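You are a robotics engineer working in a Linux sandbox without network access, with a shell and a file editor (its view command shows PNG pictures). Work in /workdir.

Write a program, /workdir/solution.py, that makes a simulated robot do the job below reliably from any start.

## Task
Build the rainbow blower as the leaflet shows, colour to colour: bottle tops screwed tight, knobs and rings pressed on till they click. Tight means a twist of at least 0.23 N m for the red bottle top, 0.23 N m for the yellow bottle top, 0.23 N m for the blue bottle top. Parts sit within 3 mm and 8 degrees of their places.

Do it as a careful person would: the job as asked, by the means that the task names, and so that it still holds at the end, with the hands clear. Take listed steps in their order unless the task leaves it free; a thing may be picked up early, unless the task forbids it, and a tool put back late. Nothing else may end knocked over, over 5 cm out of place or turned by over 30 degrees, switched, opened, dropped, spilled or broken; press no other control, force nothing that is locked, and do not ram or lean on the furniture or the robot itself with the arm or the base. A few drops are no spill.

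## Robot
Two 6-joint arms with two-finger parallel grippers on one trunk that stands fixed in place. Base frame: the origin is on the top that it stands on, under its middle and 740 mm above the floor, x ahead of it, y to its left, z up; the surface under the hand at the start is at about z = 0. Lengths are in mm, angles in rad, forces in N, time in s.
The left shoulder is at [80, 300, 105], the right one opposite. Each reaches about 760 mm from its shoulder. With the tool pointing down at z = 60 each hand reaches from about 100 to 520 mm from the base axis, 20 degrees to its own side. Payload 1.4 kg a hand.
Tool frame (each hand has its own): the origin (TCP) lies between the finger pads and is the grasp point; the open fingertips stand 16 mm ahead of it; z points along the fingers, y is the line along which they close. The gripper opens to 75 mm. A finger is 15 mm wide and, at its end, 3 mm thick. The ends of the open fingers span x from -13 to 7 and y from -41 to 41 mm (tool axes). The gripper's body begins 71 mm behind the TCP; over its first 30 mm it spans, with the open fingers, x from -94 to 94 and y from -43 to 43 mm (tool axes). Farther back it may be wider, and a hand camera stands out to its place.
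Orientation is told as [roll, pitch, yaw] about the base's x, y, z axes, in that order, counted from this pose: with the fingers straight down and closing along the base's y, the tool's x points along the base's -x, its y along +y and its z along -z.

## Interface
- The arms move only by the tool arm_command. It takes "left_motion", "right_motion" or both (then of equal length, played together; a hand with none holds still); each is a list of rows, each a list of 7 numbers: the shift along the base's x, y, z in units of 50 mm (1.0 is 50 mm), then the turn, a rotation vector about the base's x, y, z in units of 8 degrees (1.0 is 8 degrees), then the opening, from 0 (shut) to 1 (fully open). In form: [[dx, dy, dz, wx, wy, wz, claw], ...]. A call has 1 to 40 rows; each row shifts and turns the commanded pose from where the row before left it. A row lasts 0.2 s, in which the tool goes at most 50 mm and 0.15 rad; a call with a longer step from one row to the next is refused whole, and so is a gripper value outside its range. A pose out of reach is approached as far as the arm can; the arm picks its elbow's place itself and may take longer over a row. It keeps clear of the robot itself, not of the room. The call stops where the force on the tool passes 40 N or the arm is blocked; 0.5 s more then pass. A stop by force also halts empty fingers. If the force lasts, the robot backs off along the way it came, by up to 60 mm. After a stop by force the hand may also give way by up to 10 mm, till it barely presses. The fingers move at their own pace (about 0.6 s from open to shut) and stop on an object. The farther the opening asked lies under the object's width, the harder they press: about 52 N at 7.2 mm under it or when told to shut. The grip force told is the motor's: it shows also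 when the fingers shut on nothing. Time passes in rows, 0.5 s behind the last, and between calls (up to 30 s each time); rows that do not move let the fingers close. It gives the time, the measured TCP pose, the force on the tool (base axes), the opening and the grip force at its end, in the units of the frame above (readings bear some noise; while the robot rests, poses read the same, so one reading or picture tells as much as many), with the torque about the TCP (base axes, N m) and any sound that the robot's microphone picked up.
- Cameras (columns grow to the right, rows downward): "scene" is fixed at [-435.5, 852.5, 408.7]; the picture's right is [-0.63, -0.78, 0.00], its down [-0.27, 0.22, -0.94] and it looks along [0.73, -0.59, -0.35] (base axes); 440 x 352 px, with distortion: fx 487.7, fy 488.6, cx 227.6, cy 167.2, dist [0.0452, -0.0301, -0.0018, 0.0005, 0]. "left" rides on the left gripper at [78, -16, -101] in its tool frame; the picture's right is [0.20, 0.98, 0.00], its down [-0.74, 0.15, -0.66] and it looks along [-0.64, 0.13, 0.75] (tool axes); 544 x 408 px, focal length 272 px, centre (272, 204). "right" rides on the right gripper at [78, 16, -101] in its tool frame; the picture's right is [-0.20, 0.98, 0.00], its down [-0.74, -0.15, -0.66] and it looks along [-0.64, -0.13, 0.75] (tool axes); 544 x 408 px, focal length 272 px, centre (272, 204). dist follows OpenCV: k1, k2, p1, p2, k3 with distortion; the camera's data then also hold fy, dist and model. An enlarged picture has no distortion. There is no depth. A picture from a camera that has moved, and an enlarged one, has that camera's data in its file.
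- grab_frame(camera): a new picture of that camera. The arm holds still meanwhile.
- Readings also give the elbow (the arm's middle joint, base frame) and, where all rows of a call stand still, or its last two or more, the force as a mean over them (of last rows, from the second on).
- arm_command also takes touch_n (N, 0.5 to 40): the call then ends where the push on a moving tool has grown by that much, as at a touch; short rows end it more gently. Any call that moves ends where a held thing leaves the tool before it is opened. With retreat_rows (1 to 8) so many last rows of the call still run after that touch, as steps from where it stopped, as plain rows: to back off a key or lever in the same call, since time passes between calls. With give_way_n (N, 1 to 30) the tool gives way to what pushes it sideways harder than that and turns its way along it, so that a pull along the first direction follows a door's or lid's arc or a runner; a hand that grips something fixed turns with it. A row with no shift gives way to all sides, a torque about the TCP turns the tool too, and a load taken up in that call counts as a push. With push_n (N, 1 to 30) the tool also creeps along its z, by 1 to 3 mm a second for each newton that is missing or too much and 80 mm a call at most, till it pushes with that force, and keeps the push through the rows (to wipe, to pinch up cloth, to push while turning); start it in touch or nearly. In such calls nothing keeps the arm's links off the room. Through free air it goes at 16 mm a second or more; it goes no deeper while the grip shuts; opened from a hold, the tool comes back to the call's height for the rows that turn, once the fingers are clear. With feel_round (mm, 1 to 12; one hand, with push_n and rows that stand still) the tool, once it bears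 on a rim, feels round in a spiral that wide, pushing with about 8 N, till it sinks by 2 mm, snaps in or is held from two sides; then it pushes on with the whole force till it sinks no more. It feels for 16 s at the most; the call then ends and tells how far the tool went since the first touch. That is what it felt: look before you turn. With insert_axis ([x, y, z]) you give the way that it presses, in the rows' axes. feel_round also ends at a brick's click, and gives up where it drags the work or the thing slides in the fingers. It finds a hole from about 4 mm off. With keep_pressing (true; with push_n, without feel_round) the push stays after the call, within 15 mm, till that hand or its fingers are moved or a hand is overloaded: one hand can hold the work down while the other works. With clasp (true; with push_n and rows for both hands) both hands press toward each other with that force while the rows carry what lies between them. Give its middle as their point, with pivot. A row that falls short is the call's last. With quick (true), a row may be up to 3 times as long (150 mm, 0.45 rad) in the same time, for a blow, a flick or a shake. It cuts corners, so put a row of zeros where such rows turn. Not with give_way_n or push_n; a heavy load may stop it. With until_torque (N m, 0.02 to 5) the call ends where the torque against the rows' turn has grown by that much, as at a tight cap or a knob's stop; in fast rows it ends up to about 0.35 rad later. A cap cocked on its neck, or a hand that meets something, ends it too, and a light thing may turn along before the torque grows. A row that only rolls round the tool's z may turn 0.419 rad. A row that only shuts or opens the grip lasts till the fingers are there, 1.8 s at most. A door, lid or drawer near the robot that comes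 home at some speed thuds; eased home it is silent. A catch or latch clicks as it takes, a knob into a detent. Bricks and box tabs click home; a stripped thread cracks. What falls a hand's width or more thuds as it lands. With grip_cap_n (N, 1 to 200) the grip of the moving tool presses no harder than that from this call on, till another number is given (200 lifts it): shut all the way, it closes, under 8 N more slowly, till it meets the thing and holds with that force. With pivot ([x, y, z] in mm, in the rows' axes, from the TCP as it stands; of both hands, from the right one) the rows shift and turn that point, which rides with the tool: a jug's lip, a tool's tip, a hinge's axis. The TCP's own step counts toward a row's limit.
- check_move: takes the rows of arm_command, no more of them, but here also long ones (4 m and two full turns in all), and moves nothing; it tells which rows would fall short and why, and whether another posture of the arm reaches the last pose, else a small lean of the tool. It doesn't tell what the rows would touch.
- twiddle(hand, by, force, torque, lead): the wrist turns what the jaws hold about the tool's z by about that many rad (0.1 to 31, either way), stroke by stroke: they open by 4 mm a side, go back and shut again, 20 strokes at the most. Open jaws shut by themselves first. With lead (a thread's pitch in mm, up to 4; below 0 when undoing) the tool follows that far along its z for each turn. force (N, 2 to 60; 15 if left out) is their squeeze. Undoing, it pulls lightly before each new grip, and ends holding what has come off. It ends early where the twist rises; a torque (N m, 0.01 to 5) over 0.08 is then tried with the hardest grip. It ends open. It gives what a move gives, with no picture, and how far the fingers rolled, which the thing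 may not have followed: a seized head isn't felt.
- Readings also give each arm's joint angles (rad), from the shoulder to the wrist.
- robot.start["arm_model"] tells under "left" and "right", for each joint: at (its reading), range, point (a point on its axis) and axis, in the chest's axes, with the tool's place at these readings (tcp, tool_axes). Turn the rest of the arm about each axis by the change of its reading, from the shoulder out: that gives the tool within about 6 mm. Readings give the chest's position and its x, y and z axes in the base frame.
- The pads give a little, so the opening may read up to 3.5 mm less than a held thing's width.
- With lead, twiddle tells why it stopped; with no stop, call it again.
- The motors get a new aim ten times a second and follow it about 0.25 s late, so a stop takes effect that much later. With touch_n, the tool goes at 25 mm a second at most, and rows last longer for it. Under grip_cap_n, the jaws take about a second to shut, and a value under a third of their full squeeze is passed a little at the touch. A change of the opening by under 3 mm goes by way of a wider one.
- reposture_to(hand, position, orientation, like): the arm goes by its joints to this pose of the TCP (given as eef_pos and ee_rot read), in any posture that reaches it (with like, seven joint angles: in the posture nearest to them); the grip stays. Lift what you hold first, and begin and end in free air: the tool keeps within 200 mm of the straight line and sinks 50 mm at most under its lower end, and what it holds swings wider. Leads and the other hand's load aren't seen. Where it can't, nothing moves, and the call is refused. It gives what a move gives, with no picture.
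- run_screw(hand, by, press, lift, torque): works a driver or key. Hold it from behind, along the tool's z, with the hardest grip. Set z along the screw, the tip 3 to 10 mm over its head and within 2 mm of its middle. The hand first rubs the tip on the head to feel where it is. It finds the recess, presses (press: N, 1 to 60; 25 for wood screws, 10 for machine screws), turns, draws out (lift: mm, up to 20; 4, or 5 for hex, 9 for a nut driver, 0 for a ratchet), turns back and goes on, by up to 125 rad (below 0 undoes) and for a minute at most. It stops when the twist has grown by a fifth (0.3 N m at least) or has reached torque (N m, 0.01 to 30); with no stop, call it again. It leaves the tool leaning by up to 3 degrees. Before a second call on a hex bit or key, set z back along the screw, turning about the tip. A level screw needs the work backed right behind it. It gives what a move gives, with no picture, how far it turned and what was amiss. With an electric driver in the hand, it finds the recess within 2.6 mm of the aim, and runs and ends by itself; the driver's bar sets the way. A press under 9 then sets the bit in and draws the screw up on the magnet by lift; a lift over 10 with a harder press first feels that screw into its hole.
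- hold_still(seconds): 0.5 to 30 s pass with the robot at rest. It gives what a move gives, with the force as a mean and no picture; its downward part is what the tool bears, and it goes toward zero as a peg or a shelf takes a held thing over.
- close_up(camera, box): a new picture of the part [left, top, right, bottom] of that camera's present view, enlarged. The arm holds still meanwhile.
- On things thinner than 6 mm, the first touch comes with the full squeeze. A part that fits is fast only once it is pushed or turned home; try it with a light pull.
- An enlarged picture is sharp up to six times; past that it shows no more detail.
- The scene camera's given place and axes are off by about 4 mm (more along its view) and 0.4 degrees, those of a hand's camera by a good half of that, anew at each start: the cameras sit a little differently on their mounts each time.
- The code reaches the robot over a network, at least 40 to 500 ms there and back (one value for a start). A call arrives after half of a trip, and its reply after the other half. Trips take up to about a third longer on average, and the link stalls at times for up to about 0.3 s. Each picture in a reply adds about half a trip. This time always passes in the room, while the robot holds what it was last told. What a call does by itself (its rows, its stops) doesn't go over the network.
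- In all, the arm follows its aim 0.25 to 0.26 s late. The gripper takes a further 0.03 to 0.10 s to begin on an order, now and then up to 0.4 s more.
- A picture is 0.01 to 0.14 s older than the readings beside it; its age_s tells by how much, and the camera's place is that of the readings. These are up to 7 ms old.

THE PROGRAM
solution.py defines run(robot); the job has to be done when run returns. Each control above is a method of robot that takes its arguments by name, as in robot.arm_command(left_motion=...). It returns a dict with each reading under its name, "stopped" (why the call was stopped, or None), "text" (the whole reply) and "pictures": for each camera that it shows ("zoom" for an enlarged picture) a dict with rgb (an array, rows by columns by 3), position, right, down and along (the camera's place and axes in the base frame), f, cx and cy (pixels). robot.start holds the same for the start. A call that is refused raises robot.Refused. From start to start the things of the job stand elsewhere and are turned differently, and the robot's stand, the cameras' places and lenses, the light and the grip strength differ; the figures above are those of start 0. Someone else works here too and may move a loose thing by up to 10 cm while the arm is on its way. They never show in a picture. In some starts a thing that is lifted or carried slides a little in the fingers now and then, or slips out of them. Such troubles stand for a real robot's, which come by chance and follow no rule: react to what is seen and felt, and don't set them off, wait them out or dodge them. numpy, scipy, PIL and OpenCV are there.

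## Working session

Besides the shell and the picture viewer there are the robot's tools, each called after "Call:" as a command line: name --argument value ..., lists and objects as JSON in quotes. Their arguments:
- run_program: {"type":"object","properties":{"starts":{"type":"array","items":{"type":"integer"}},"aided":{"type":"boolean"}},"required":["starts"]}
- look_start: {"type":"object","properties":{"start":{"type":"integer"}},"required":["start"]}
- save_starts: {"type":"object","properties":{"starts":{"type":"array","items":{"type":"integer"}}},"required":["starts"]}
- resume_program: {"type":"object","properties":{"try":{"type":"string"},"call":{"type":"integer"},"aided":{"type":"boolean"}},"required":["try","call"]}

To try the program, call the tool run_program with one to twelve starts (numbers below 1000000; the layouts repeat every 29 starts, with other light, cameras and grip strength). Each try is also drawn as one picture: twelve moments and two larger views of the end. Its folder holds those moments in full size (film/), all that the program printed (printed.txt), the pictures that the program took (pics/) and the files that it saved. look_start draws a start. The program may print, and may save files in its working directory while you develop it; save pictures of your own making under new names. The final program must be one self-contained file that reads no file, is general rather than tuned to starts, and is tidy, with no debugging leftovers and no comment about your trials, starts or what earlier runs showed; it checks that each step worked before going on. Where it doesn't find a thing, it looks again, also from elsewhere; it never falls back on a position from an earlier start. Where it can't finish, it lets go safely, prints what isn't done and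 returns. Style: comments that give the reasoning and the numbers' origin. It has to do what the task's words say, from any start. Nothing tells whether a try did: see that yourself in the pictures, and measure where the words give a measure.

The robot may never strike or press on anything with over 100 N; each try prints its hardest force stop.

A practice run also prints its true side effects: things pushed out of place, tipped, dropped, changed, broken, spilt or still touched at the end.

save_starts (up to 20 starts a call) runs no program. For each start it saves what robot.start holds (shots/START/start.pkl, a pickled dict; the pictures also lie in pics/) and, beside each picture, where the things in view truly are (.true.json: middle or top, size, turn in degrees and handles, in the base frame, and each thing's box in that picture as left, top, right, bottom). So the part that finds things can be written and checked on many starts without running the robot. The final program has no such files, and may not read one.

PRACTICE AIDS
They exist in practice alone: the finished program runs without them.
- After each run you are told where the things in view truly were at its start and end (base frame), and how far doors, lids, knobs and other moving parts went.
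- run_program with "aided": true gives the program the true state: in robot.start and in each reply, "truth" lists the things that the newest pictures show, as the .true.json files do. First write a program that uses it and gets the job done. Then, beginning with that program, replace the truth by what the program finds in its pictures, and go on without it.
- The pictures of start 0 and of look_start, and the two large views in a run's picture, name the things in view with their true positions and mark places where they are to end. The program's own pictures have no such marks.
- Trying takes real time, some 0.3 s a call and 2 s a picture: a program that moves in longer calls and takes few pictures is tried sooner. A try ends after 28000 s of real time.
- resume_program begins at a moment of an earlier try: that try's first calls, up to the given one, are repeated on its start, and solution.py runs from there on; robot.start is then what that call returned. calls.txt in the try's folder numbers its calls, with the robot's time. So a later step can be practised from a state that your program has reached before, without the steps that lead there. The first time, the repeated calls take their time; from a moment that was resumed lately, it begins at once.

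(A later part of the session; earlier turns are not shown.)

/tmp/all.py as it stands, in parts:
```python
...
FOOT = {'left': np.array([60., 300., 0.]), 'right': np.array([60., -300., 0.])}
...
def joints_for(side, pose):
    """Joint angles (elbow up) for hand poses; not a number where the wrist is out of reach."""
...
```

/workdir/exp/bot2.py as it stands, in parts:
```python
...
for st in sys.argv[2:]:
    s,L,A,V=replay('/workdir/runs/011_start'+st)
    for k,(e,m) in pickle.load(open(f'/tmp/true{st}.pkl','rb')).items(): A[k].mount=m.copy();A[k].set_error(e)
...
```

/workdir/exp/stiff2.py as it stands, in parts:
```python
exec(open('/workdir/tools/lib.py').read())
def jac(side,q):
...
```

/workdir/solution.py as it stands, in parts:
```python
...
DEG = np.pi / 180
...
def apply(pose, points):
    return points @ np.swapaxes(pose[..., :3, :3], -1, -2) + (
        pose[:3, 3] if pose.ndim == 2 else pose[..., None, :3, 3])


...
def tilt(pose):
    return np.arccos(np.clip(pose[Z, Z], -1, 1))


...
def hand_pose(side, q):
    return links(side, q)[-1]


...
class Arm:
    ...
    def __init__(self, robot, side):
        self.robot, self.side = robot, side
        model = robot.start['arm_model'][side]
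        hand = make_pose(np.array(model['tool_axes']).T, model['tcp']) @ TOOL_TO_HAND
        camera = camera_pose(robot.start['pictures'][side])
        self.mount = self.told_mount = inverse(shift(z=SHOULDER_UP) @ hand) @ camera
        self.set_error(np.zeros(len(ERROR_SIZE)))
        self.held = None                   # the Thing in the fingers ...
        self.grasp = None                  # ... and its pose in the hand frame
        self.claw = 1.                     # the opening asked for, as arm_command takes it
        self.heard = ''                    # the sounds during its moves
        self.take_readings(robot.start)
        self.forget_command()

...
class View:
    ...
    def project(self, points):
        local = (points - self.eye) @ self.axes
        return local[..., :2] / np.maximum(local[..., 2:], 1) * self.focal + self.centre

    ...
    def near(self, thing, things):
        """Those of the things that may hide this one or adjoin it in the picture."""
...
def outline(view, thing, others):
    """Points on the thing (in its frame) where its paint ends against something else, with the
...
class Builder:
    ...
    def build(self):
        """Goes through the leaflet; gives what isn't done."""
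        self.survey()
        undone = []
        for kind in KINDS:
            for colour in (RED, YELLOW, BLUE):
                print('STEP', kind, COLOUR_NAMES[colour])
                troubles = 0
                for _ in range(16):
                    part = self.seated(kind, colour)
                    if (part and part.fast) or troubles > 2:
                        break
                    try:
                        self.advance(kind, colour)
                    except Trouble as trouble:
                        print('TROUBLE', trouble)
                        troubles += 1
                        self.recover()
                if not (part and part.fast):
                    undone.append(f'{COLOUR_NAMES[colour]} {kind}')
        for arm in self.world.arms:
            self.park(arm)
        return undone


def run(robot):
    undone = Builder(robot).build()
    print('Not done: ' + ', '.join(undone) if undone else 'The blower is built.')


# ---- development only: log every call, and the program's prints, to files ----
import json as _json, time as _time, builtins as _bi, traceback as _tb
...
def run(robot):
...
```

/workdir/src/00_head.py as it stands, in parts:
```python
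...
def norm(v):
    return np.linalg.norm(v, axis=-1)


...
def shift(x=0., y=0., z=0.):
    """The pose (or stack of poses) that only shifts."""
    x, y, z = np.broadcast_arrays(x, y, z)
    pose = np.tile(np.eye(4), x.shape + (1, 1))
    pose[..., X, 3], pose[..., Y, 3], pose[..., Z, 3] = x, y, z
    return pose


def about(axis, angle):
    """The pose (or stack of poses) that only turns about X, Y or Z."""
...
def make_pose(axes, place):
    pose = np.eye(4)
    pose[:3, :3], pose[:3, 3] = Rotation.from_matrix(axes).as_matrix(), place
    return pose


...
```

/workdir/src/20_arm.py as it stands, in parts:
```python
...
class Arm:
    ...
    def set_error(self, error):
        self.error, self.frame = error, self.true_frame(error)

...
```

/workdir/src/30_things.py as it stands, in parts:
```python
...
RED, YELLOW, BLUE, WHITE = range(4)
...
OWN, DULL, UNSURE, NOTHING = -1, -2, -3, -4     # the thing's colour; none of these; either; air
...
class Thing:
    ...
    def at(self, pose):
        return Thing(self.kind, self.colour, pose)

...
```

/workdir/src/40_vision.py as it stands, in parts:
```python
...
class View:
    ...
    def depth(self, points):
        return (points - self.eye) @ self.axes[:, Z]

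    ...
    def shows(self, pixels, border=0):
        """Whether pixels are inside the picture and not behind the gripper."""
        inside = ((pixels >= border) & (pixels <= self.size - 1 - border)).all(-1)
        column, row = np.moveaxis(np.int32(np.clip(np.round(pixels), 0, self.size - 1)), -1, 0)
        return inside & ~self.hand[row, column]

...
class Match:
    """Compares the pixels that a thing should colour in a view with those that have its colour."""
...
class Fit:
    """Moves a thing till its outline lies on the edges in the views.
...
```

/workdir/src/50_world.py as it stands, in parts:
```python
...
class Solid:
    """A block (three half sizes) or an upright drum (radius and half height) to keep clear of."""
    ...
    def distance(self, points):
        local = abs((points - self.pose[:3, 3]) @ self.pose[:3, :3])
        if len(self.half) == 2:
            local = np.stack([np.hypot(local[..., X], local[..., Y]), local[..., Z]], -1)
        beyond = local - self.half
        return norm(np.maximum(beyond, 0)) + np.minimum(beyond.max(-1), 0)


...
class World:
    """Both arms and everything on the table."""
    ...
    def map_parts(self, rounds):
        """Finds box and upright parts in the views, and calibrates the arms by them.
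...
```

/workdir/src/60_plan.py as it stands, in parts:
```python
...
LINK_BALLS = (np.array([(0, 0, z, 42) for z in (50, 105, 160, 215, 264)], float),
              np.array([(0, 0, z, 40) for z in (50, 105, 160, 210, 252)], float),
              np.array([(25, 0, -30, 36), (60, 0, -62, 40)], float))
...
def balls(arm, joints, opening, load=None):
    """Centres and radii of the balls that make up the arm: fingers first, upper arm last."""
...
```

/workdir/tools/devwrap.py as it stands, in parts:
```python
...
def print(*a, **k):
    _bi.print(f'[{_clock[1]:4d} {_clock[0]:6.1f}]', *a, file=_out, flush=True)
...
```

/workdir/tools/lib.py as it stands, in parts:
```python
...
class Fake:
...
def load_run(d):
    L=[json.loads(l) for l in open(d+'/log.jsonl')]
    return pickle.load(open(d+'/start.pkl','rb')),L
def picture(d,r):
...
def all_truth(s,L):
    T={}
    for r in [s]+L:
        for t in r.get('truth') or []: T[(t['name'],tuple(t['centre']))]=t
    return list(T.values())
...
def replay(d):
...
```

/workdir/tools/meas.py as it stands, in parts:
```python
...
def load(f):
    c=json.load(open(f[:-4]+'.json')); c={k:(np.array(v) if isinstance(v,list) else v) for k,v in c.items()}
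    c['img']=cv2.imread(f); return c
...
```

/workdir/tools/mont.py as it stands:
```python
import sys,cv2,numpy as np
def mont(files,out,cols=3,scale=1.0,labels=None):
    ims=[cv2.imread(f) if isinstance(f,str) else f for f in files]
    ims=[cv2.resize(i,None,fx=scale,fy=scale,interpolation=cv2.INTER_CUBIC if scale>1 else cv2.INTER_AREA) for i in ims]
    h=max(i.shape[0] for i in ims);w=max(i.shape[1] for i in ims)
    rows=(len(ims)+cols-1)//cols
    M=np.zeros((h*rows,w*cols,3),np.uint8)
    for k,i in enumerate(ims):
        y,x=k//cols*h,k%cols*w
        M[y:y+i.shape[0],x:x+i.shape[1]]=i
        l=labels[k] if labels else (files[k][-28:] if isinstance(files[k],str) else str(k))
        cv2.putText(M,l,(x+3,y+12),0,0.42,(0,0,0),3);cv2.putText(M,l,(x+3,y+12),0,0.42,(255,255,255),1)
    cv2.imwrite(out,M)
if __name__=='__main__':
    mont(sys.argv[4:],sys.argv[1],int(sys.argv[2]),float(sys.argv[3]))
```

```bash
cd /workdir; cat > tools/seg.sh <<'E'
#!/bin/bash
# seg.sh run from to [exclude-regex]
awk -F'[][]' -v lo=$2 -v hi=$3 '{split($2,a," "); if (a[1]>=lo && a[1]<=hi) print}' /workdir/runs/$1/out.txt | grep -vE "${4:-trim|settle|turn}" | sed -E 's/^\[ *([0-9]+) +[0-9.]+\] +\.? ?/\1 /' | cut -c1-140
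E
chmod +x tools/seg.sh; tools/seg.sh 016_start10 2783 2830; tools/seg.sh 016_start10 2866 2895;  tools/seg.sh 016_start10 2990 3010
```

```text
2783 sight blue bottle top 1.0 150 [0.37, 0.15, -1.29, -0.16, -0.71, -0.0]
2783 confirm [0.37, 0.15, -1.29, -0.16, -0.71, -0.0]
2783 STEP pad red
2783 choose 4.31 right 15 [407.36, -434.83, -0.02] None
2786 sight red terry pad 0.96 102 [3.86, -1.53, 0.91, -0.8, -1.44, 0.0]
2789 sight red terry pad 0.95 101 [5.12, -0.2, 0.41, -0.93, -1.7, 0.0]
2791 gripped 51.0 [0.05, -0.26, 0.41]
2795 sight red terry pad 1.0 73 [2.15, 1.3, 2.24, 0.52, -0.92, -0.04]
2795 box 0.7 282 [-1.48, -2.42, -0.88, -0.2, -0.2, 0.15]
2795 off [-0.3, -4.78, 113.79] 1.37
2798 sight red terry pad 0.96 64 [0.04, 0.01, 0.04, 0.13, 0.12, -0.0]
2798 box 0.79 297 [0.9, 0.28, -0.24, -0.19, -0.31, -0.1]
2798 off [0.09, 1.36, 91.9] 0.51
2800 lower [0.22, -0.08, 89.76] [1.5, 0.2, 0.7] 
2801 lower [-0.02, 0.24, 86.3] [1.3, 2.1, 0.3] 
2802 lower [-0.0, -0.11, 83.19] [1.3, 1.4, 1.2] 
2803 lower [0.15, -0.11, 82.48] [1.6, 1.5, 5.3] 
2807 box 0.72 287 [-0.33, -0.18, -0.46, -0.13, -0.3, 0.03]
2808 sight red terry pad 0.97 97 [-0.04, -0.02, 0.44, 1.03, -1.67, 0.01]
2808 confirm [-0.04, -0.02, 0.44, 1.03, -1.67, 0.01]
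2808 STEP pad yellow
2808 choose 4.73 right 15 [309.1, -462.07, 0.0] None
2811 sight yellow terry pad 0.95 101 [-1.7, 2.01, 1.51, -1.23, -1.2, -0.0]
2814 sight yellow terry pad 0.9 96 [-1.34, 1.64, 0.9, -1.4, -1.33, -0.0]
2816 gripped 50.2 [0.68, 0.97, -0.22]
2820 sight yellow terry pad 0.96 70 [0.49, 0.61, 1.58, 0.25, -0.24, -0.0]
2820 box 0.77 576 [0.03, 0.93, -0.03, 0.05, -0.26, 0.18]
2820 off [-1.58, 1.17, 109.94] 0.75
2823 sight yellow terry pad 0.97 67 [0.09, 0.11, -0.01, 0.12, -0.14, 0.0]
2823 box 0.76 598 [0.1, 0.73, -0.08, 0.13, -0.3, -0.04]
2823 off [-1.4, -0.15, 94.79] 0.17
2824 lower [-0.41, 0.25, 89.88] [1.9, 1.6, 0.7] 
2825 lower [0.42, 0.65, 86.99] [1.0, 1.2, 1.5] 
2826 lower [0.26, 0.7, 86.42] [1.7, 0.9, 5.0] 
2826 stuck 86.42
2829 sight yellow terry pad 0.99 67 [-0.01, 0.02, 0.01, 0.0, 0.01, -0.0]
2829 box 0.76 583 [0.37, 0.08, 0.04, 0.11, -0.25, -0.0]
2829 off [0.05, 1.12, 93.07] 0.3
2866 lower [0.35, -2.0, 87.57] [0.3, 2.3, 4.6] 
2866 stuck 87.57
2867 TROUBLE the yellow terry pad does not go into its seat
2872 sight yellow terry pad 1.0 73 [-0.29, 0.02, 0.24, 0.12, -0.22, -0.0]
2873 lower [0.35, -2.45, 4.2] [-1.8, -0.2, 0.4] 
2874 lower [0.92, -1.42, 2.06] [0.5, 0.3, 2.7] 
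2875 lower [0.92, -1.42, 1.96] [-0.6, -0.6, 5.7] 
2879 choose 5.56 right 38 [161.29, -185.59, 0.0] None
2882 sight yellow terry pad 0.92 98 [-2.65, -7.58, 0.53, 1.0, -0.52, -0.0]
2885 sight yellow terry pad 0.8 85 [-3.76, -7.72, 0.12, 1.3, -0.05, 0.0]
2893 gripped 0.0 [-4.52, 2.9, -5.44]
2893 TROUBLE the fingers closed to 0 mm, not on the yellow terry pad
2895 choose 5.56 right 38 [161.29, -185.59, 0.0] None
2991 gripped 51.1 [-0.58, 0.56, -1.29]
2995 sight blue terry pad 0.97 74 [0.33, -1.11, 1.13, -0.44, 0.23, -0.0]
2995 box 0.81 383 [-4.71, -4.08, 0.14, 0.03, 0.19, -0.11]
2995 off [-3.47, -5.55, 102.89] 0.82
2998 sight blue terry pad 1.0 74 [0.03, 0.01, -0.01, -0.03, -0.05, 0.0]
2998 box 0.87 418 [0.86, 0.26, -0.5, 0.17, -0.06, 0.01]
2998 off [-0.82, 0.66, 94.4] 0.47
3000 lower [0.02, 0.18, 89.77] [0.8, -2.0, 1.1] 
3001 lower [0.85, -0.2, 87.03] [0.2, -1.0, 1.0] 
3002 lower [0.55, 0.03, 82.83] [1.5, -1.9, 2.6] 
3003 lower [0.57, 0.13, 82.4] [1.1, -2.5, 2.7] 
3004 lower [0.62, 0.16, 81.54] [1.2, -1.2, 3.4] 
3005 lower [0.65, 0.36, 81.3] [0.9, -2.4, 6.7] 
3009 box 0.8 485 [2.04, 0.68, -0.38, 0.13, -0.08, 0.27]
3010 sight blue terry pad 1.0 97 [-0.99, 0.12, 0.58, -1.47, -0.67, -0.01]
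3010 confirm [-0.99, 0.12, 0.58, -1.47, -0.67, -0.01]
3010 STEP ring red
3010 choose 5.26 left 38 [321.06, 354.93, -0.0] None
```

```bash
cd /workdir; tools/seg.sh 016_start10 2879 2895 xxx; python3 - <<'E'
import json,numpy as np
L=[json.loads(l) for l in open('/workdir/runs/016_start10/log.jsonl')]
for r in L:
    if 2874<=r['n']<=2894 and r['call']=='arm_command':
        print(r['n'],r['right_eef_pos'],r['right_joint angles'],r['right_force'],r['right_opening'],r['stopped'],[l for l in r['text'].split('\n') if not l.startswith(('left','right','chest','time'))])
E
python3 tools/mont.py view/a.png 2 0.8 runs/016_start10/p2881.png runs/016_start10/p2884.png  runs/016_start10/p2897.png runs/016_start10/p2900.png
```

```text
2879 choose 5.56 right 38 [161.29, -185.59, 0.0] None
2882 sight yellow terry pad 0.92 98 [-2.65, -7.58, 0.53, 1.0, -0.52, -0.0]
2883 settle [-1.77, 0.03, -0.53]
2883 trim [-1.77, 0.03]
2885 sight yellow terry pad 0.8 85 [-3.76, -7.72, 0.12, 1.3, -0.05, 0.0]
2886 settle [-1.69, 0.38, -7.95]
2887 settle [-2.88, -0.23, -7.32]
2888 settle [-2.8, -0.17, -7.24]
2889 settle [-2.78, -0.22, -7.22]
2889 trim [-2.78, -0.22]
2890 trim [-2.78, -0.22]
2891 trim [-2.79, -0.07]
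2893 gripped 0.0 [-4.52, 2.9, -5.44]
2893 TROUBLE the fingers closed to 0 mm, not on the yellow terry pad
2895 choose 5.56 right 38 [161.29, -185.59, 0.0] None
2874 [146.9, -162.9, 31.4] [0.979, -0.524, 0.0, 2.569, 0.895, 1.773, 1.082] [0.5, 0.3, 2.7] 50.2 None []
2875 [146.9, -162.9, 31.3] [0.979, -0.525, 0.0, 2.569, 0.894, 1.775, 1.082] [-0.6, -0.6, 5.7] 50.2 None []
2876 [147.3, -163.1, 31.4] [0.977, -0.525, 0.0, 2.569, 0.894, 1.773, 1.08] [-0.3, 0.5, 3.2] 50.2 None []
2877 [147.2, -163.1, 30.9] [0.976, -0.522, 0.0, 2.569, 0.892, 1.773, 1.079] [-1.0, 0.0, 0.5] 63.4 None []
2878 [147.9, -164.5, 61.1] [0.974, -0.552, 0.0, 2.461, 1.03, 1.778, 1.075] [-0.2, 0.1, -2.2] 63.4 None []
2879 [149.4, -163.7, 99.8] [0.967, -0.546, 0.0, 2.304, 1.182, 1.777, 1.068] [-0.4, -2.0, -2.0] 63.4 None []
2880 [157.2, -181.8, 70.6] [0.532, -0.934, 0.0, 2.627, 0.972, 1.045, -0.944] [-0.9, 1.6, 1.2] 69.5 None []
2883 [157.5, -188.5, 44.5] [0.457, -0.951, 0.0, 2.73, 0.925, 1.005, -1.037] [-1.2, -0.3, 2.3] 69.5 None []
2886 [156.3, -189.0, 42.5] [0.459, -0.956, 0.0, 2.738, 0.923, 1.007, -1.035] [0.0, 0.6, 1.5] 69.5 None []
2887 [157.4, -188.5, 41.9] [0.456, -0.955, 0.0, 2.742, 0.915, 1.005, -1.038] [-2.0, 1.1, 0.3] 69.5 None []
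2888 [157.3, -188.5, 41.9] [0.457, -0.956, 0.0, 2.742, 0.915, 1.005, -1.038] [0.7, 0.7, 1.2] 69.5 None []
2889 [157.3, -188.5, 41.8] [0.457, -0.956, 0.0, 2.742, 0.915, 1.005, -1.038] [0.0, 1.6, 0.2] 69.5 None []
2890 [157.3, -188.5, 41.8] [0.456, -0.955, 0.0, 2.742, 0.915, 1.005, -1.038] [-0.5, 0.2, 0.9] 69.5 None []
2891 [157.3, -188.6, 41.7] [0.456, -0.955, 0.0, 2.742, 0.915, 1.005, -1.038] [-1.0, 0.0, 0.0] 69.5 None []
2892 [157.3, -188.6, 41.7] [0.456, -0.955, 0.0, 2.742, 0.915, 1.005, -1.038] [-1.1, 0.7, 0.1] 69.5 None []
2893 [156.7, -188.0, 41.2] [0.461, -0.948, 0.0, 2.742, 0.911, 1.004, -1.035] [-0.3, -0.3, 0.9] 0.0 None []
2894 [156.6, -188.0, 41.2] [0.461, -0.948, 0.0, 2.742, 0.911, 1.004, -1.035] [0.9, 0.4, 0.4] 0.0 None []
```

```bash
cd /workdir; tools/seg.sh 016_start10 2575 2582; tools/seg.sh 016_start10 2612 2634;  tools/seg.sh 016_start12 140 170 | head -30; ls runs/016_start12/p01[56]*; ls runs/016_start10/p25[78]* runs/016_start10/p26[23]*
```

```text
2581 sight blue bottle top 0.97 150 [0.11, 0.06, -0.09, 0.01, -0.05, 0.0]
2581 box 0.58 290 [-1.25, 0.3, -0.34, 0.16, 0.21, -0.19]
2581 TROUBLE the air box is not where it was
2619 sight blue bottle top 1.0 142 [-0.55, 0.39, -0.05, 0.2, 0.47, -0.0]
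2619 box 0.72 161 [0.72, -3.64, 0.28, -0.21, -0.25, 0.13]
2619 off [6.61, -0.45, 22.71] 1.39
2626 lower [2.42, -3.01, 19.95] [-4.6, 3.2, 12.7] 
2627 lower [2.55, -3.17, 19.75] [-3.2, 3.3, 15.1] 
2628 lower [2.2, -3.41, 19.64] [-3.5, 2.7, 17.3] 
2629 lower [1.16, -3.67, 18.53] [-3.4, 3.3, 19.1] 
2630 lower [-1.58, -5.57, 17.22] [-4.3, 2.7, 20.9] 
2630 stuck 17.22
2633 sight blue bottle top 0.21 29 [-3.08, -1.64, -2.52, -1.14, 1.11, -0.0]
2633 TROUBLE the blue bottle top has slid far in the fingers
141 box 0.88 346 [0.35, 0.01, 1.02, -0.44, 0.09, 0.03]
142 sight blue knob 0.91 129 [-0.03, 0.82, 0.61, 1.97, -0.22, 0.0]
142 confirm [-0.03, 0.82, 0.61, 1.97, -0.22, 0.0]
142 STEP valve red
142 choose 4.51 right 30 [511.46, 12.38, -0.17] None
145 moved red bottle top [2.01, 8.48, 2.05] 0.96 50
146 sight check valve 0.99 99 [2.64, 4.24, 0.02, 0.35, -0.07, -0.0]
149 sight check valve 0.98 103 [2.86, 4.56, 0.13, 0.33, -0.08, -0.0]
156 gripped 12.7 [-1.03, -0.56, -1.18]
160 sight check valve 0.18 11 [1.2, 1.06, -0.24, -1.3, -0.37, 0.02]
160 TROUBLE the check valve has slid far in the fingers
165 sight check valve 0.15 9 [1.02, 0.08, -0.15, -1.55, 0.1, 0.01]
165 Traceback (most recent call last):
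runs/016_start12/p0159.png
runs/016_start12/p0160.png
runs/016_start12/p0164.png
runs/016_start12/p0165.png
runs/016_start10/p2573.png
runs/016_start10/p2574.png
runs/016_start10/p2580.png
runs/016_start10/p2581.png
runs/016_start10/p2584.png
runs/016_start10/p2585.png
runs/016_start10/p2632.png
runs/016_start10/p2633.png
runs/016_start10/p2637.png
runs/016_start10/p2638.png
```

```bash
cd /workdir; python3 tools/mont.py view/a.png 3 0.8 runs/016_start10/p2580.png runs/016_start10/p2618.png runs/016_start10/p2632.png runs/016_start12/p0159.png runs/016_start12/p0160.png runs/016_start12/p0165.png; tools/seg.sh 016_start10 2608 2626 xxx; grep mount runs/016_start12/out.txt
```

```text
2610 sight blue bottle top 1.0 142 [0.75, -0.39, 0.27, -0.06, 0.41, -0.0]
2610 box 0.75 160 [3.25, 2.79, 1.13, 0.01, -0.16, 0.0]
2610 off [1.17, 3.62, 31.58] 0.26
2611 settle [3.15, -2.76, -4.78]
2612 settle [4.17, -3.06, -1.59]
2613 settle [4.5, -1.74, -1.4]
2614 settle [4.17, -1.68, -1.02]
2614 trim [4.17, -1.68]
2615 trim [4.25, -1.23]
2616 trim [3.87, -1.1]
2619 sight blue bottle top 1.0 142 [-0.55, 0.39, -0.05, 0.2, 0.47, -0.0]
2619 box 0.72 161 [0.72, -3.64, 0.28, -0.21, -0.25, 0.13]
2619 off [6.61, -0.45, 22.71] 1.39
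2620 settle [0.74, -5.87, -3.72]
2621 settle [0.62, -4.88, -3.39]
2622 settle [-0.0, -4.82, -3.25]
2623 settle [-0.09, -4.54, -2.95]
2623 trim [-0.09, -4.54]
2624 trim [-0.43, -4.22]
2625 trim [-0.36, -3.96]
2626 lower [2.42, -3.01, 19.95] [-4.6, 3.2, 12.7] 
[  20   28.2]   . mount left True [-0.62, -0.32, 4.22]
[  40   56.8]   . mount right True [-2.46, 0.28, 2.32]
```

View /workdir/view/a.png

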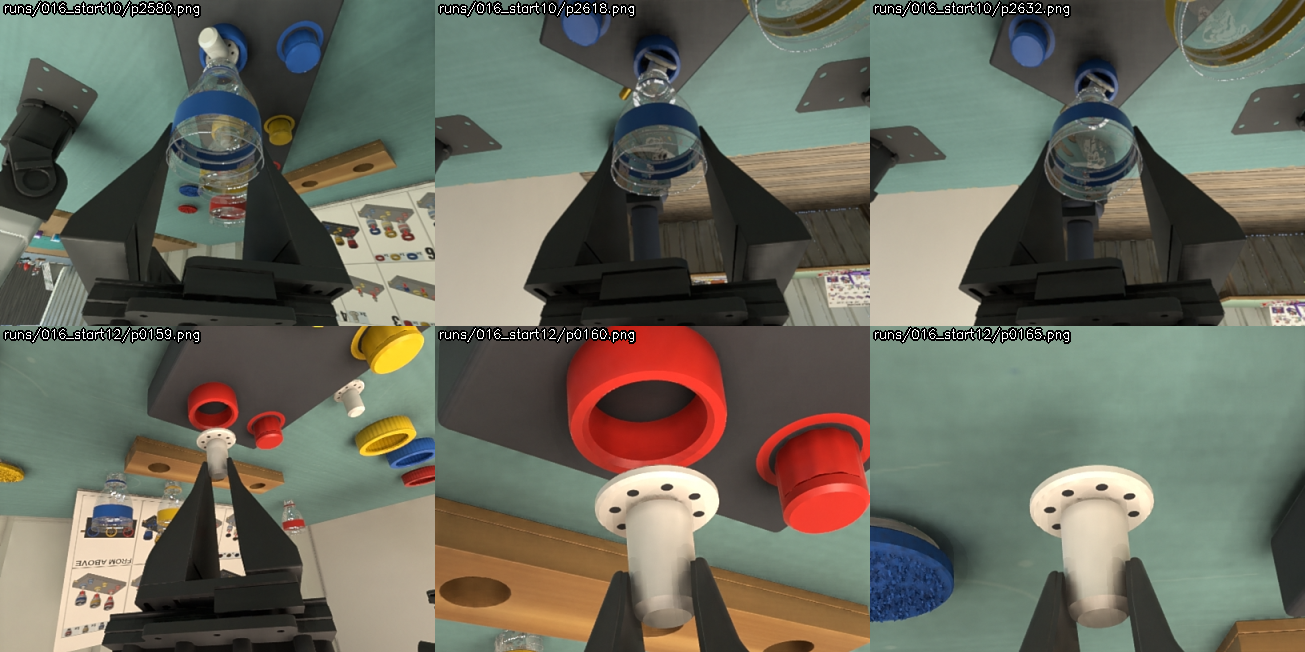

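```bash
cd /workdir; ls runs/016_start12 | grep -v '^p0' ; cp solution.py runs/016_solution.py; cat > tools/rp.py <<'E'
"""exec this; B = rerun('016_start12', N) replays the logged replies into that run's own program till call N has been answered."""
import json,pickle,cv2,sys,glob,os,numpy as np
sys.path.insert(0,'/workdir/tools')
from mont import mont
np.set_printoptions(precision=2,suppress=True,linewidth=170)
class Stop(BaseException): pass
class Replay:
    class Refused(Exception): pass
    def __init__(s,d,N): s.d=d;s.N=N;s.start=pickle.load(open(d+'/start.pkl','rb'));s.L=[json.loads(l) for l in open(d+'/log.jsonl')];s.i=0;s.T={}
    def __getattr__(s,name):
        def call(**k):
            if s.i>=s.N: raise Stop()
            r=dict(s.L[s.i]);s.i+=1
            assert r['call']==name,(s.i,r['call'],name)
            r['pictures']={c:dict(p,rgb=cv2.imread(f"{s.d}/p{r['n']:04d}.png")[...,::-1]) for c,p in r['pics'].items()}
            return r
        return call
def rerun(run,N,src=None,loud=10**9):
    text=open(src or f'/workdir/runs/{run[:3]}_solution.py').read().split('# ---- development only')[0]
    G=globals();R=Replay('/workdir/runs/'+run,N)
    def note(*a):
        if R.i>=loud: print(R.i,'.',*[np.round(x,2).tolist() if isinstance(x,np.ndarray) else round(x,2) if isinstance(x,float) else x for x in a])
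    G['note']=note;open('/tmp/rp_src.py','w').write(text)
    exec(compile(text.replace("print('STEP'","note('STEP'").replace("print('TROUBLE'","note('TROUBLE'"),'/tmp/rp_src.py','exec'),G)
    seen=[];init=G['View'].__init__
    def keep(s,*a,**k): init(s,*a,**k);s.n=R.i;seen.append(s)
    G['View'].__init__=keep
    B=G['Builder'](R)
    try: B.build()
    except Stop: pass
    B.seen={v.n:v for v in seen};B.R=R
    return B
def draw(view,things,k=1,others=None):
    im=cv2.resize(np.uint8(np.clip(view.rgb[...,::-1],0,255)),None,fx=k,fy=k,interpolation=cv2.INTER_CUBIC)
    cv2.drawContours(im,cv2.findContours(cv2.resize(np.uint8(view.hand),None,fx=k,fy=k),cv2.RETR_LIST,cv2.CHAIN_APPROX_SIMPLE)[0],-1,(255,0,255),1)
    for t in things:
        P=outline(view,t,view.near(t,things if others is None else others))[0]
        for u in view.project(apply(t.pose,P)): cv2.circle(im,tuple(np.int32((u+.5)*k)),1,(0,255,0),-1)
    return im
def truth(R,n):
    return {(t['name'],i):t for i,t in enumerate(R.L[n-1].get('truth') or [])}
E
cat > /tmp/t.py <<'E'
exec(open('/workdir/tools/rp.py').read())
B=rerun('016_start12',160,loud=159)
arm=B.world.arms[1];v=B.seen[160];p=arm.held
p.pose=v.hand_pose@arm.grasp
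print(arm.grasp, tilt(arm.grasp)/DEG, p.place)
print([ (t['name'],t['centre'],t.get('foot_top_z'),t.get('size')) for t in truth(B.R,160).values() if 'valve' in t['name']])
print([ (t['name'],t['centre'],t.get('foot_top_z'),t.get('size')) for t in truth(B.R,149).values() if 'valve' in t['name']])
print(B.R.L[159]['truth'][0])
mont([draw(v,[p]),draw(B.seen[149],[])],'/workdir/view/a.png',2,1)
E
python3 /tmp/t.py
```

```text
calls.txt
film
film.png
log.jsonl
out.txt
pics
printed.txt
solution.py
start.pkl
160 . sight check valve 0.18 11 [1.2, 1.06, -0.24, -1.3, -0.37, 0.02]
160 . TROUBLE the check valve has slid far in the fingers
[[  0.61   0.62   0.5  -14.01]
 [ -0.71   0.71  -0.01   0.  ]
 [ -0.35  -0.35   0.87 -33.93]
 [  0.     0.     0.     1.  ]] 29.78436881620457 [ 299.43 -151.86   66.78]
[('check valve', [93.0, 183.0, 14.0], [0.0, 28.0], [27.0, 27.0, 28.0]), ('check valve', [299.0, -150.0, 83.0], [68.0, 97.0], [27.0, 27.0, 28.0]), ('check valve', [255.0, -17.0, 14.0], [0.0, 28.0], [27.0, 27.0, 28.0])]
[('check valve', [93.0, 183.0, 14.0], [0.0, 28.0], [27.0, 27.0, 28.0]), ('check valve', [512.0, 14.0, 14.0], [0.0, 28.0], [27.0, 27.0, 28.0]), ('check valve', [255.0, -17.0, 14.0], [0.0, 28.0], [27.0, 27.0, 28.0])]
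{'name': 'air box', 'centre': [198.0, -124.0, 23.0], 'size': [290.0, 120.0, 46.0], 'yaw': 179.0, 'tilt': 0, 'foot_top_z': [0.0, 46.0]}
```

View /workdir/view/a.png

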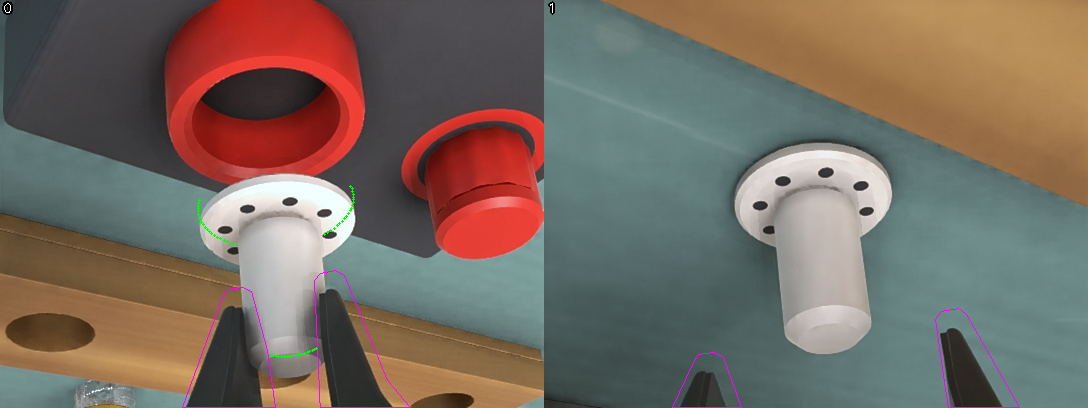

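```bash
cd /workdir; grep -B3 -E "confirm" runs/016_start10/out.txt | grep turn | cut -c1-100; for n in 2555 2780; do tools/seg.sh 016_start10 $((n-6)) $n "trim|settle" | grep turn; done; cat > /tmp/t.py <<'E'
exec(open('/workdir/tools/lib.py').read())
ims=[]
for st in ('8','15'):
    s,L,A,V=replay('/workdir/runs/011_start'+st)
    T=[t for t in all_truth(s,L) if 'bottle top' in t['name'] and (t.get('tilt',0)>5 or 'holder' in t['name'])]
    print(T)
    t=[t for t in T if t.get('tilt',0)>5][0];c=np.array(t['centre'])
    W=World(Fake(s));W.arms=list(A.values());W.views=V;W.map_parts(((40,60),(12,20)))
    vs=sorted([v for v in V if v.shows(v.project(c),45) and v.depth(c)>50],key=lambda v:norm(c-v.eye))[:4]
    for v in vs:
        u=np.int32(v.project(c));print(v.n,norm(c-v.eye).round())
        ims.append(cv2.resize(cv2.getRectSubPix(np.uint8(np.clip(v.rgb[...,::-1],0,255)),(150,150),tuple(map(float,u))),None,fx=2.2,fy=2.2,interpolation=cv2.INTER_CUBIC))
mont(ims,'/workdir/view/a.png',4,1)
arm=A['right'];arm.set_error(arm.error*0)
q=np.array([[0.457, -0.956, 2.742, 0.915, 1.005-1.564, -1.038]])
for q in (joints_for('right',make_pose(Rotation.from_euler('xyz',r['right_ee_rot']).as_matrix(),r['right_eef_pos']))[None] for r in map(json.loads,open('/workdir/runs/016_start10/log.jsonl')) if r['n'] in (2888,2875)):
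    c,r=balls(arm,q,70);own=len(r)-sum(map(len,LINK_BALLS))
    d=Solid(shift(*FOOT['right'][:2],75),(52,75)).distance(c[0,:own])-r[:own];u=(norm(c[0,:own,None]-c[0,None,-5:])-r[-5:]-r[:own,None])
    print(q,'stand',d.min(),d.argmin(),own,c[0,d.argmin()],'upper',u.min(),np.unravel_index(u.argmin(),u.shape), 'pole',(Solid(shift(z=300),(50,300)).distance(c[0])-r).min())
E
python3 /tmp/t.py
```

```text
[2416 3801.7]   . turn 743 [24.93, 15.61, -0.59] [-1.9, -1.0, 6.9] [-0.59, -0.11, 0.65] 
[2553 4052.5]   . turn 734 [2.43, 2.71, -3.93] [0.7, -1.2, 14.1] [-0.33, 0.43, 0.49] 
[2778 4435.8]   . turn 725 [0.1, 1.83, -2.11] [-0.6, -2.1, 12.7] [0.12, -0.37, 0.52] 
2549 turn 713 [1.25, 2.57, -4.0] [-1.1, -0.2, 11.9] [0.03, -0.12, 0.02] 
2550 turn 720 [1.12, 3.5, -4.19] [1.6, -0.9, 12.9] [-0.16, 0.48, 0.04] 
2551 turn 726 [2.27, 2.79, -3.84] [0.6, -0.3, 12.4] [-0.17, 0.24, 0.14] 
2552 turn 732 [2.67, 2.67, -4.13] [-0.9, -2.8, 12.3] [-0.12, -0.07, 0.39] 
2553 turn 734 [2.43, 2.71, -3.93] [0.7, -1.2, 14.1] [-0.33, 0.43, 0.49] 
2774 turn 704 [-0.39, 1.63, -2.17] [-0.5, -2.0, 10.0] [0.11, -0.34, 0.01] 
2775 turn 711 [-1.45, 2.41, -2.24] [0.9, -1.5, 13.0] [-0.26, 0.32, 0.07] 
2776 turn 718 [-0.2, 2.33, -2.31] [-1.2, -1.6, 13.8] [-0.33, -0.09, 0.13] 
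2777 turn 723 [-0.81, 2.21, -2.13] [1.3, -0.6, 13.2] [-0.36, 0.51, 0.41] 
2778 turn 725 [0.1, 1.83, -2.11] [-0.6, -2.1, 12.7] [0.12, -0.37, 0.52] 
[{'name': 'yellow bottle top', 'centre': [382.0, 157.0, 42.0], 'size': [53.0, 53.0, 84.0], 'yaw': -163.0, 'tilt': 32, 'foot_top_z': [-11.0, 95.0]}]
18 254.0
12 287.0
35 300.0
16 318.0
[{'name': 'red bottle top', 'centre': [367.0, 7.0, 26.0], 'size': [53.0, 53.0, 84.0], 'yaw': 145.0, 'tilt': 90, 'foot_top_z': [-5.0, 57.0]}, {'name': 'bottle top holder', 'centre': [414.0, 131.0, 11.0], 'size': [250.0, 60.0, 21.0], 'yaw': -80.0, 'tilt': 0, 'foot_top_z': [0.0, 21.0]}]
39 272.0
35 276.0
14 281.0
10 294.0
[[ 0.98 -0.53  2.57  0.89 -0.2  -1.08]] stand 46.8639128642172 40 59 [ 129.75 -213.19   86.17] upper 77.43675978707358 (np.int64(40), np.int64(0)) pole 73.88240161588041
[[ 0.46 -0.96  2.74  0.91  0.57  1.04]] stand 7.282874371383613 57 59 [ 138.15 -322.35   68.86] upper 52.577501657795565 (np.int64(55), np.int64(0)) pole 129.1111802571228
```

View /workdir/view/a.png

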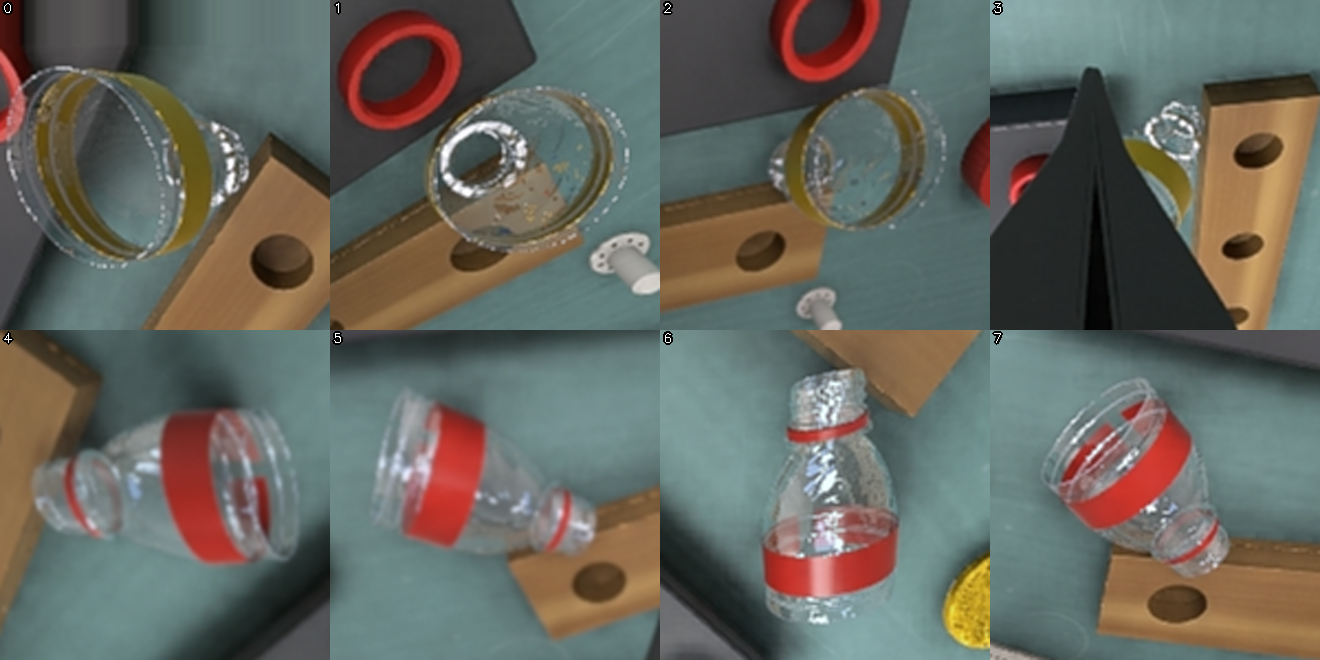

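```bash
cd /workdir; (tools/seg.sh 016_start10 46 239; tools/seg.sh 016_start12 46 150; tools/seg.sh 016_start10 3010 3114) | grep -E "STEP|lower|moved" | sed -E 's/^[0-9]+ lower \[([^,]*), ([^,]*), ([^]]*)\] \[[^,]*, [^,]*, ([^]]*)\]/\3:\4/' | tr '\n' ' ' | sed 's/STEP/\nSTEP/g'; cat > /tmp/t.py <<'E'
exec(open('/workdir/tools/lib.py').read())
s,L,A,V=replay('/workdir/runs/011_start15')
W=World(Fake(s));W.arms=list(A.values());W.views=V;W.map_parts(((40,60),(12,20)))
vs=[v for v in V if v.n in (39,35,14,10)]
best=None
for h in np.arange(0,360,30):
    t=Thing('bottle',RED,shift(367,7,26.4)@about(Z,h*DEG)@about(Y,90*DEG)@shift(z=-42))
    sc=sum(Match(v,t).score for v in vs)
    if best is None or sc>best[0]: best=sc,h,t
t=best[2];print(best[:2]);f=Fit(vs,t,[],[10,10,5,.2,.2,.2],(8,5,3,2));print(f.support,t.pose)
for v in vs:
    u=t.at(t.pose);f=Fit([v],u,[],[10,10,5,.1,.1,.1],(5,3,2))
    r=[]
    for R in (12.5,13.5,14.5,15.5):
      for z in np.arange(10,22,1.):
        for hh in (2,3,4):
            c=u.at(u.pose);c.tubes=np.array([(0,0,R-1,R,z,z+hh,RED),(0,0,0,R-1.01,z-1,z+hh+1,UNSURE)],float);r.append((Match(v,c).score,R,z,hh))
    print(v.n,f.support,sorted(r)[-1])
E
python3 /tmp/t.py
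```

```text
46 
STEP knob red 48 moved blue bottle top [2.46, 20.3, -0.03] 1.0 52 14.06:2.4  13.79:3.7  13.21:6.9  12.05:7.1  10.67:8.5  5.44:6.7  4.37:9.5  4.37:9.5  3.22:11.4  2.3:12.6  1.34:14.6  -0.47:16.2  -2.73:17.6  -6.07:20.1 snap 86 
STEP knob yellow 12.76:-0.5  10.65:1.6  6.15:1.0  2.77:1.1  0.57:2.9 snap 111 
STEP knob blue 113 moved yellow terry pad [5.73, -4.89, 0.61] 0.55 37 13.73:1.8  13.63:3.0  13.02:6.0  4.66:1.4  2.15:2.2  1.16:5.4 snap 140 
STEP valve red 17.02:-1.2  15.15:-0.8  12.24:-1.6  12.27:3.1  11.6:1.6  10.97:4.0  7.58:1.2  -0.16:1.3  -0.54:4.2  174 
STEP valve yellow 176 moved blue bottle top [-2.76, -19.7, -0.05] 1.0 75 18.41:-0.2  14.17:0.9  10.76:1.5  6.26:0.5  3.08:1.2  -0.21:0.4  -0.81:4.0  -1.07:4.3  208 
STEP valve blue 18.32:0.6  14.45:0.2  11.86:1.4  7.84:1.3  5.16:1.4  0.03:0.0  -0.27:1.7  -0.46:5.1  239 
STEP bottle red 52 
STEP knob red 54 moved blue bottle top [12.65, 1.05, 0.95] 1.0 22 15.57:1.1  12.5:0.3  9.18:0.9  5.66:1.2  2.13:0.9  0.87:5.3 snap 79 
STEP knob yellow 14.59:-0.3  11.7:1.3  9.28:2.2  4.8:0.4  2.09:1.0  0.95:3.8 snap 110 
STEP knob blue 17.26:-0.7  14.16:0.5  12.85:2.3  9.74:0.6  4.42:1.5  1.82:1.6  0.53:4.0 snap 142 
STEP valve red 145 moved red bottle top [2.01, 8.48, 2.05] 0.96 50 3010 
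STEP ring red 94.39:-1.8  94.22:1.6  94.15:1.6  93.61:2.5  93.38:3.6  93.25:4.5  92.13:4.5  85.56:2.2  79.32:2.7  77.62:4.9 snap 3045 
STEP ring yellow 98.49:0.8  95.0:1.5  91.48:1.6  87.28:2.0  86.55:1.5  82.98:1.0  78.96:1.2  77.5:3.2  76.56:4.6 snap 3082 
STEP ring blue 98.58:-0.4  96.16:0.9  92.66:0.8  88.66:0.5  84.84:0.8  82.55:0.8  77.54:2.1  76.94:2.6  75.82:3.9 snap (np.float64(3.3053154103235745), np.int64(240))
0.9081632653061225 [[ -0.01   0.82  -0.58 391.59]
 [ -0.01  -0.58  -0.82  39.82]
 [ -1.     0.     0.01  25.69]
 [  0.     0.     0.     1.  ]]
10 1.0 (np.float64(0.77), 13.5, np.float64(12.0), 3)
14 1.0 (np.float64(0.9401197604790419), 13.5, np.float64(13.0), 3)
35 1.0 (np.float64(0.8961038961038961), 13.5, np.float64(12.0), 2)
39 1.0 (np.float64(0.6791044776119403), 13.5, np.float64(12.0), 2)
```

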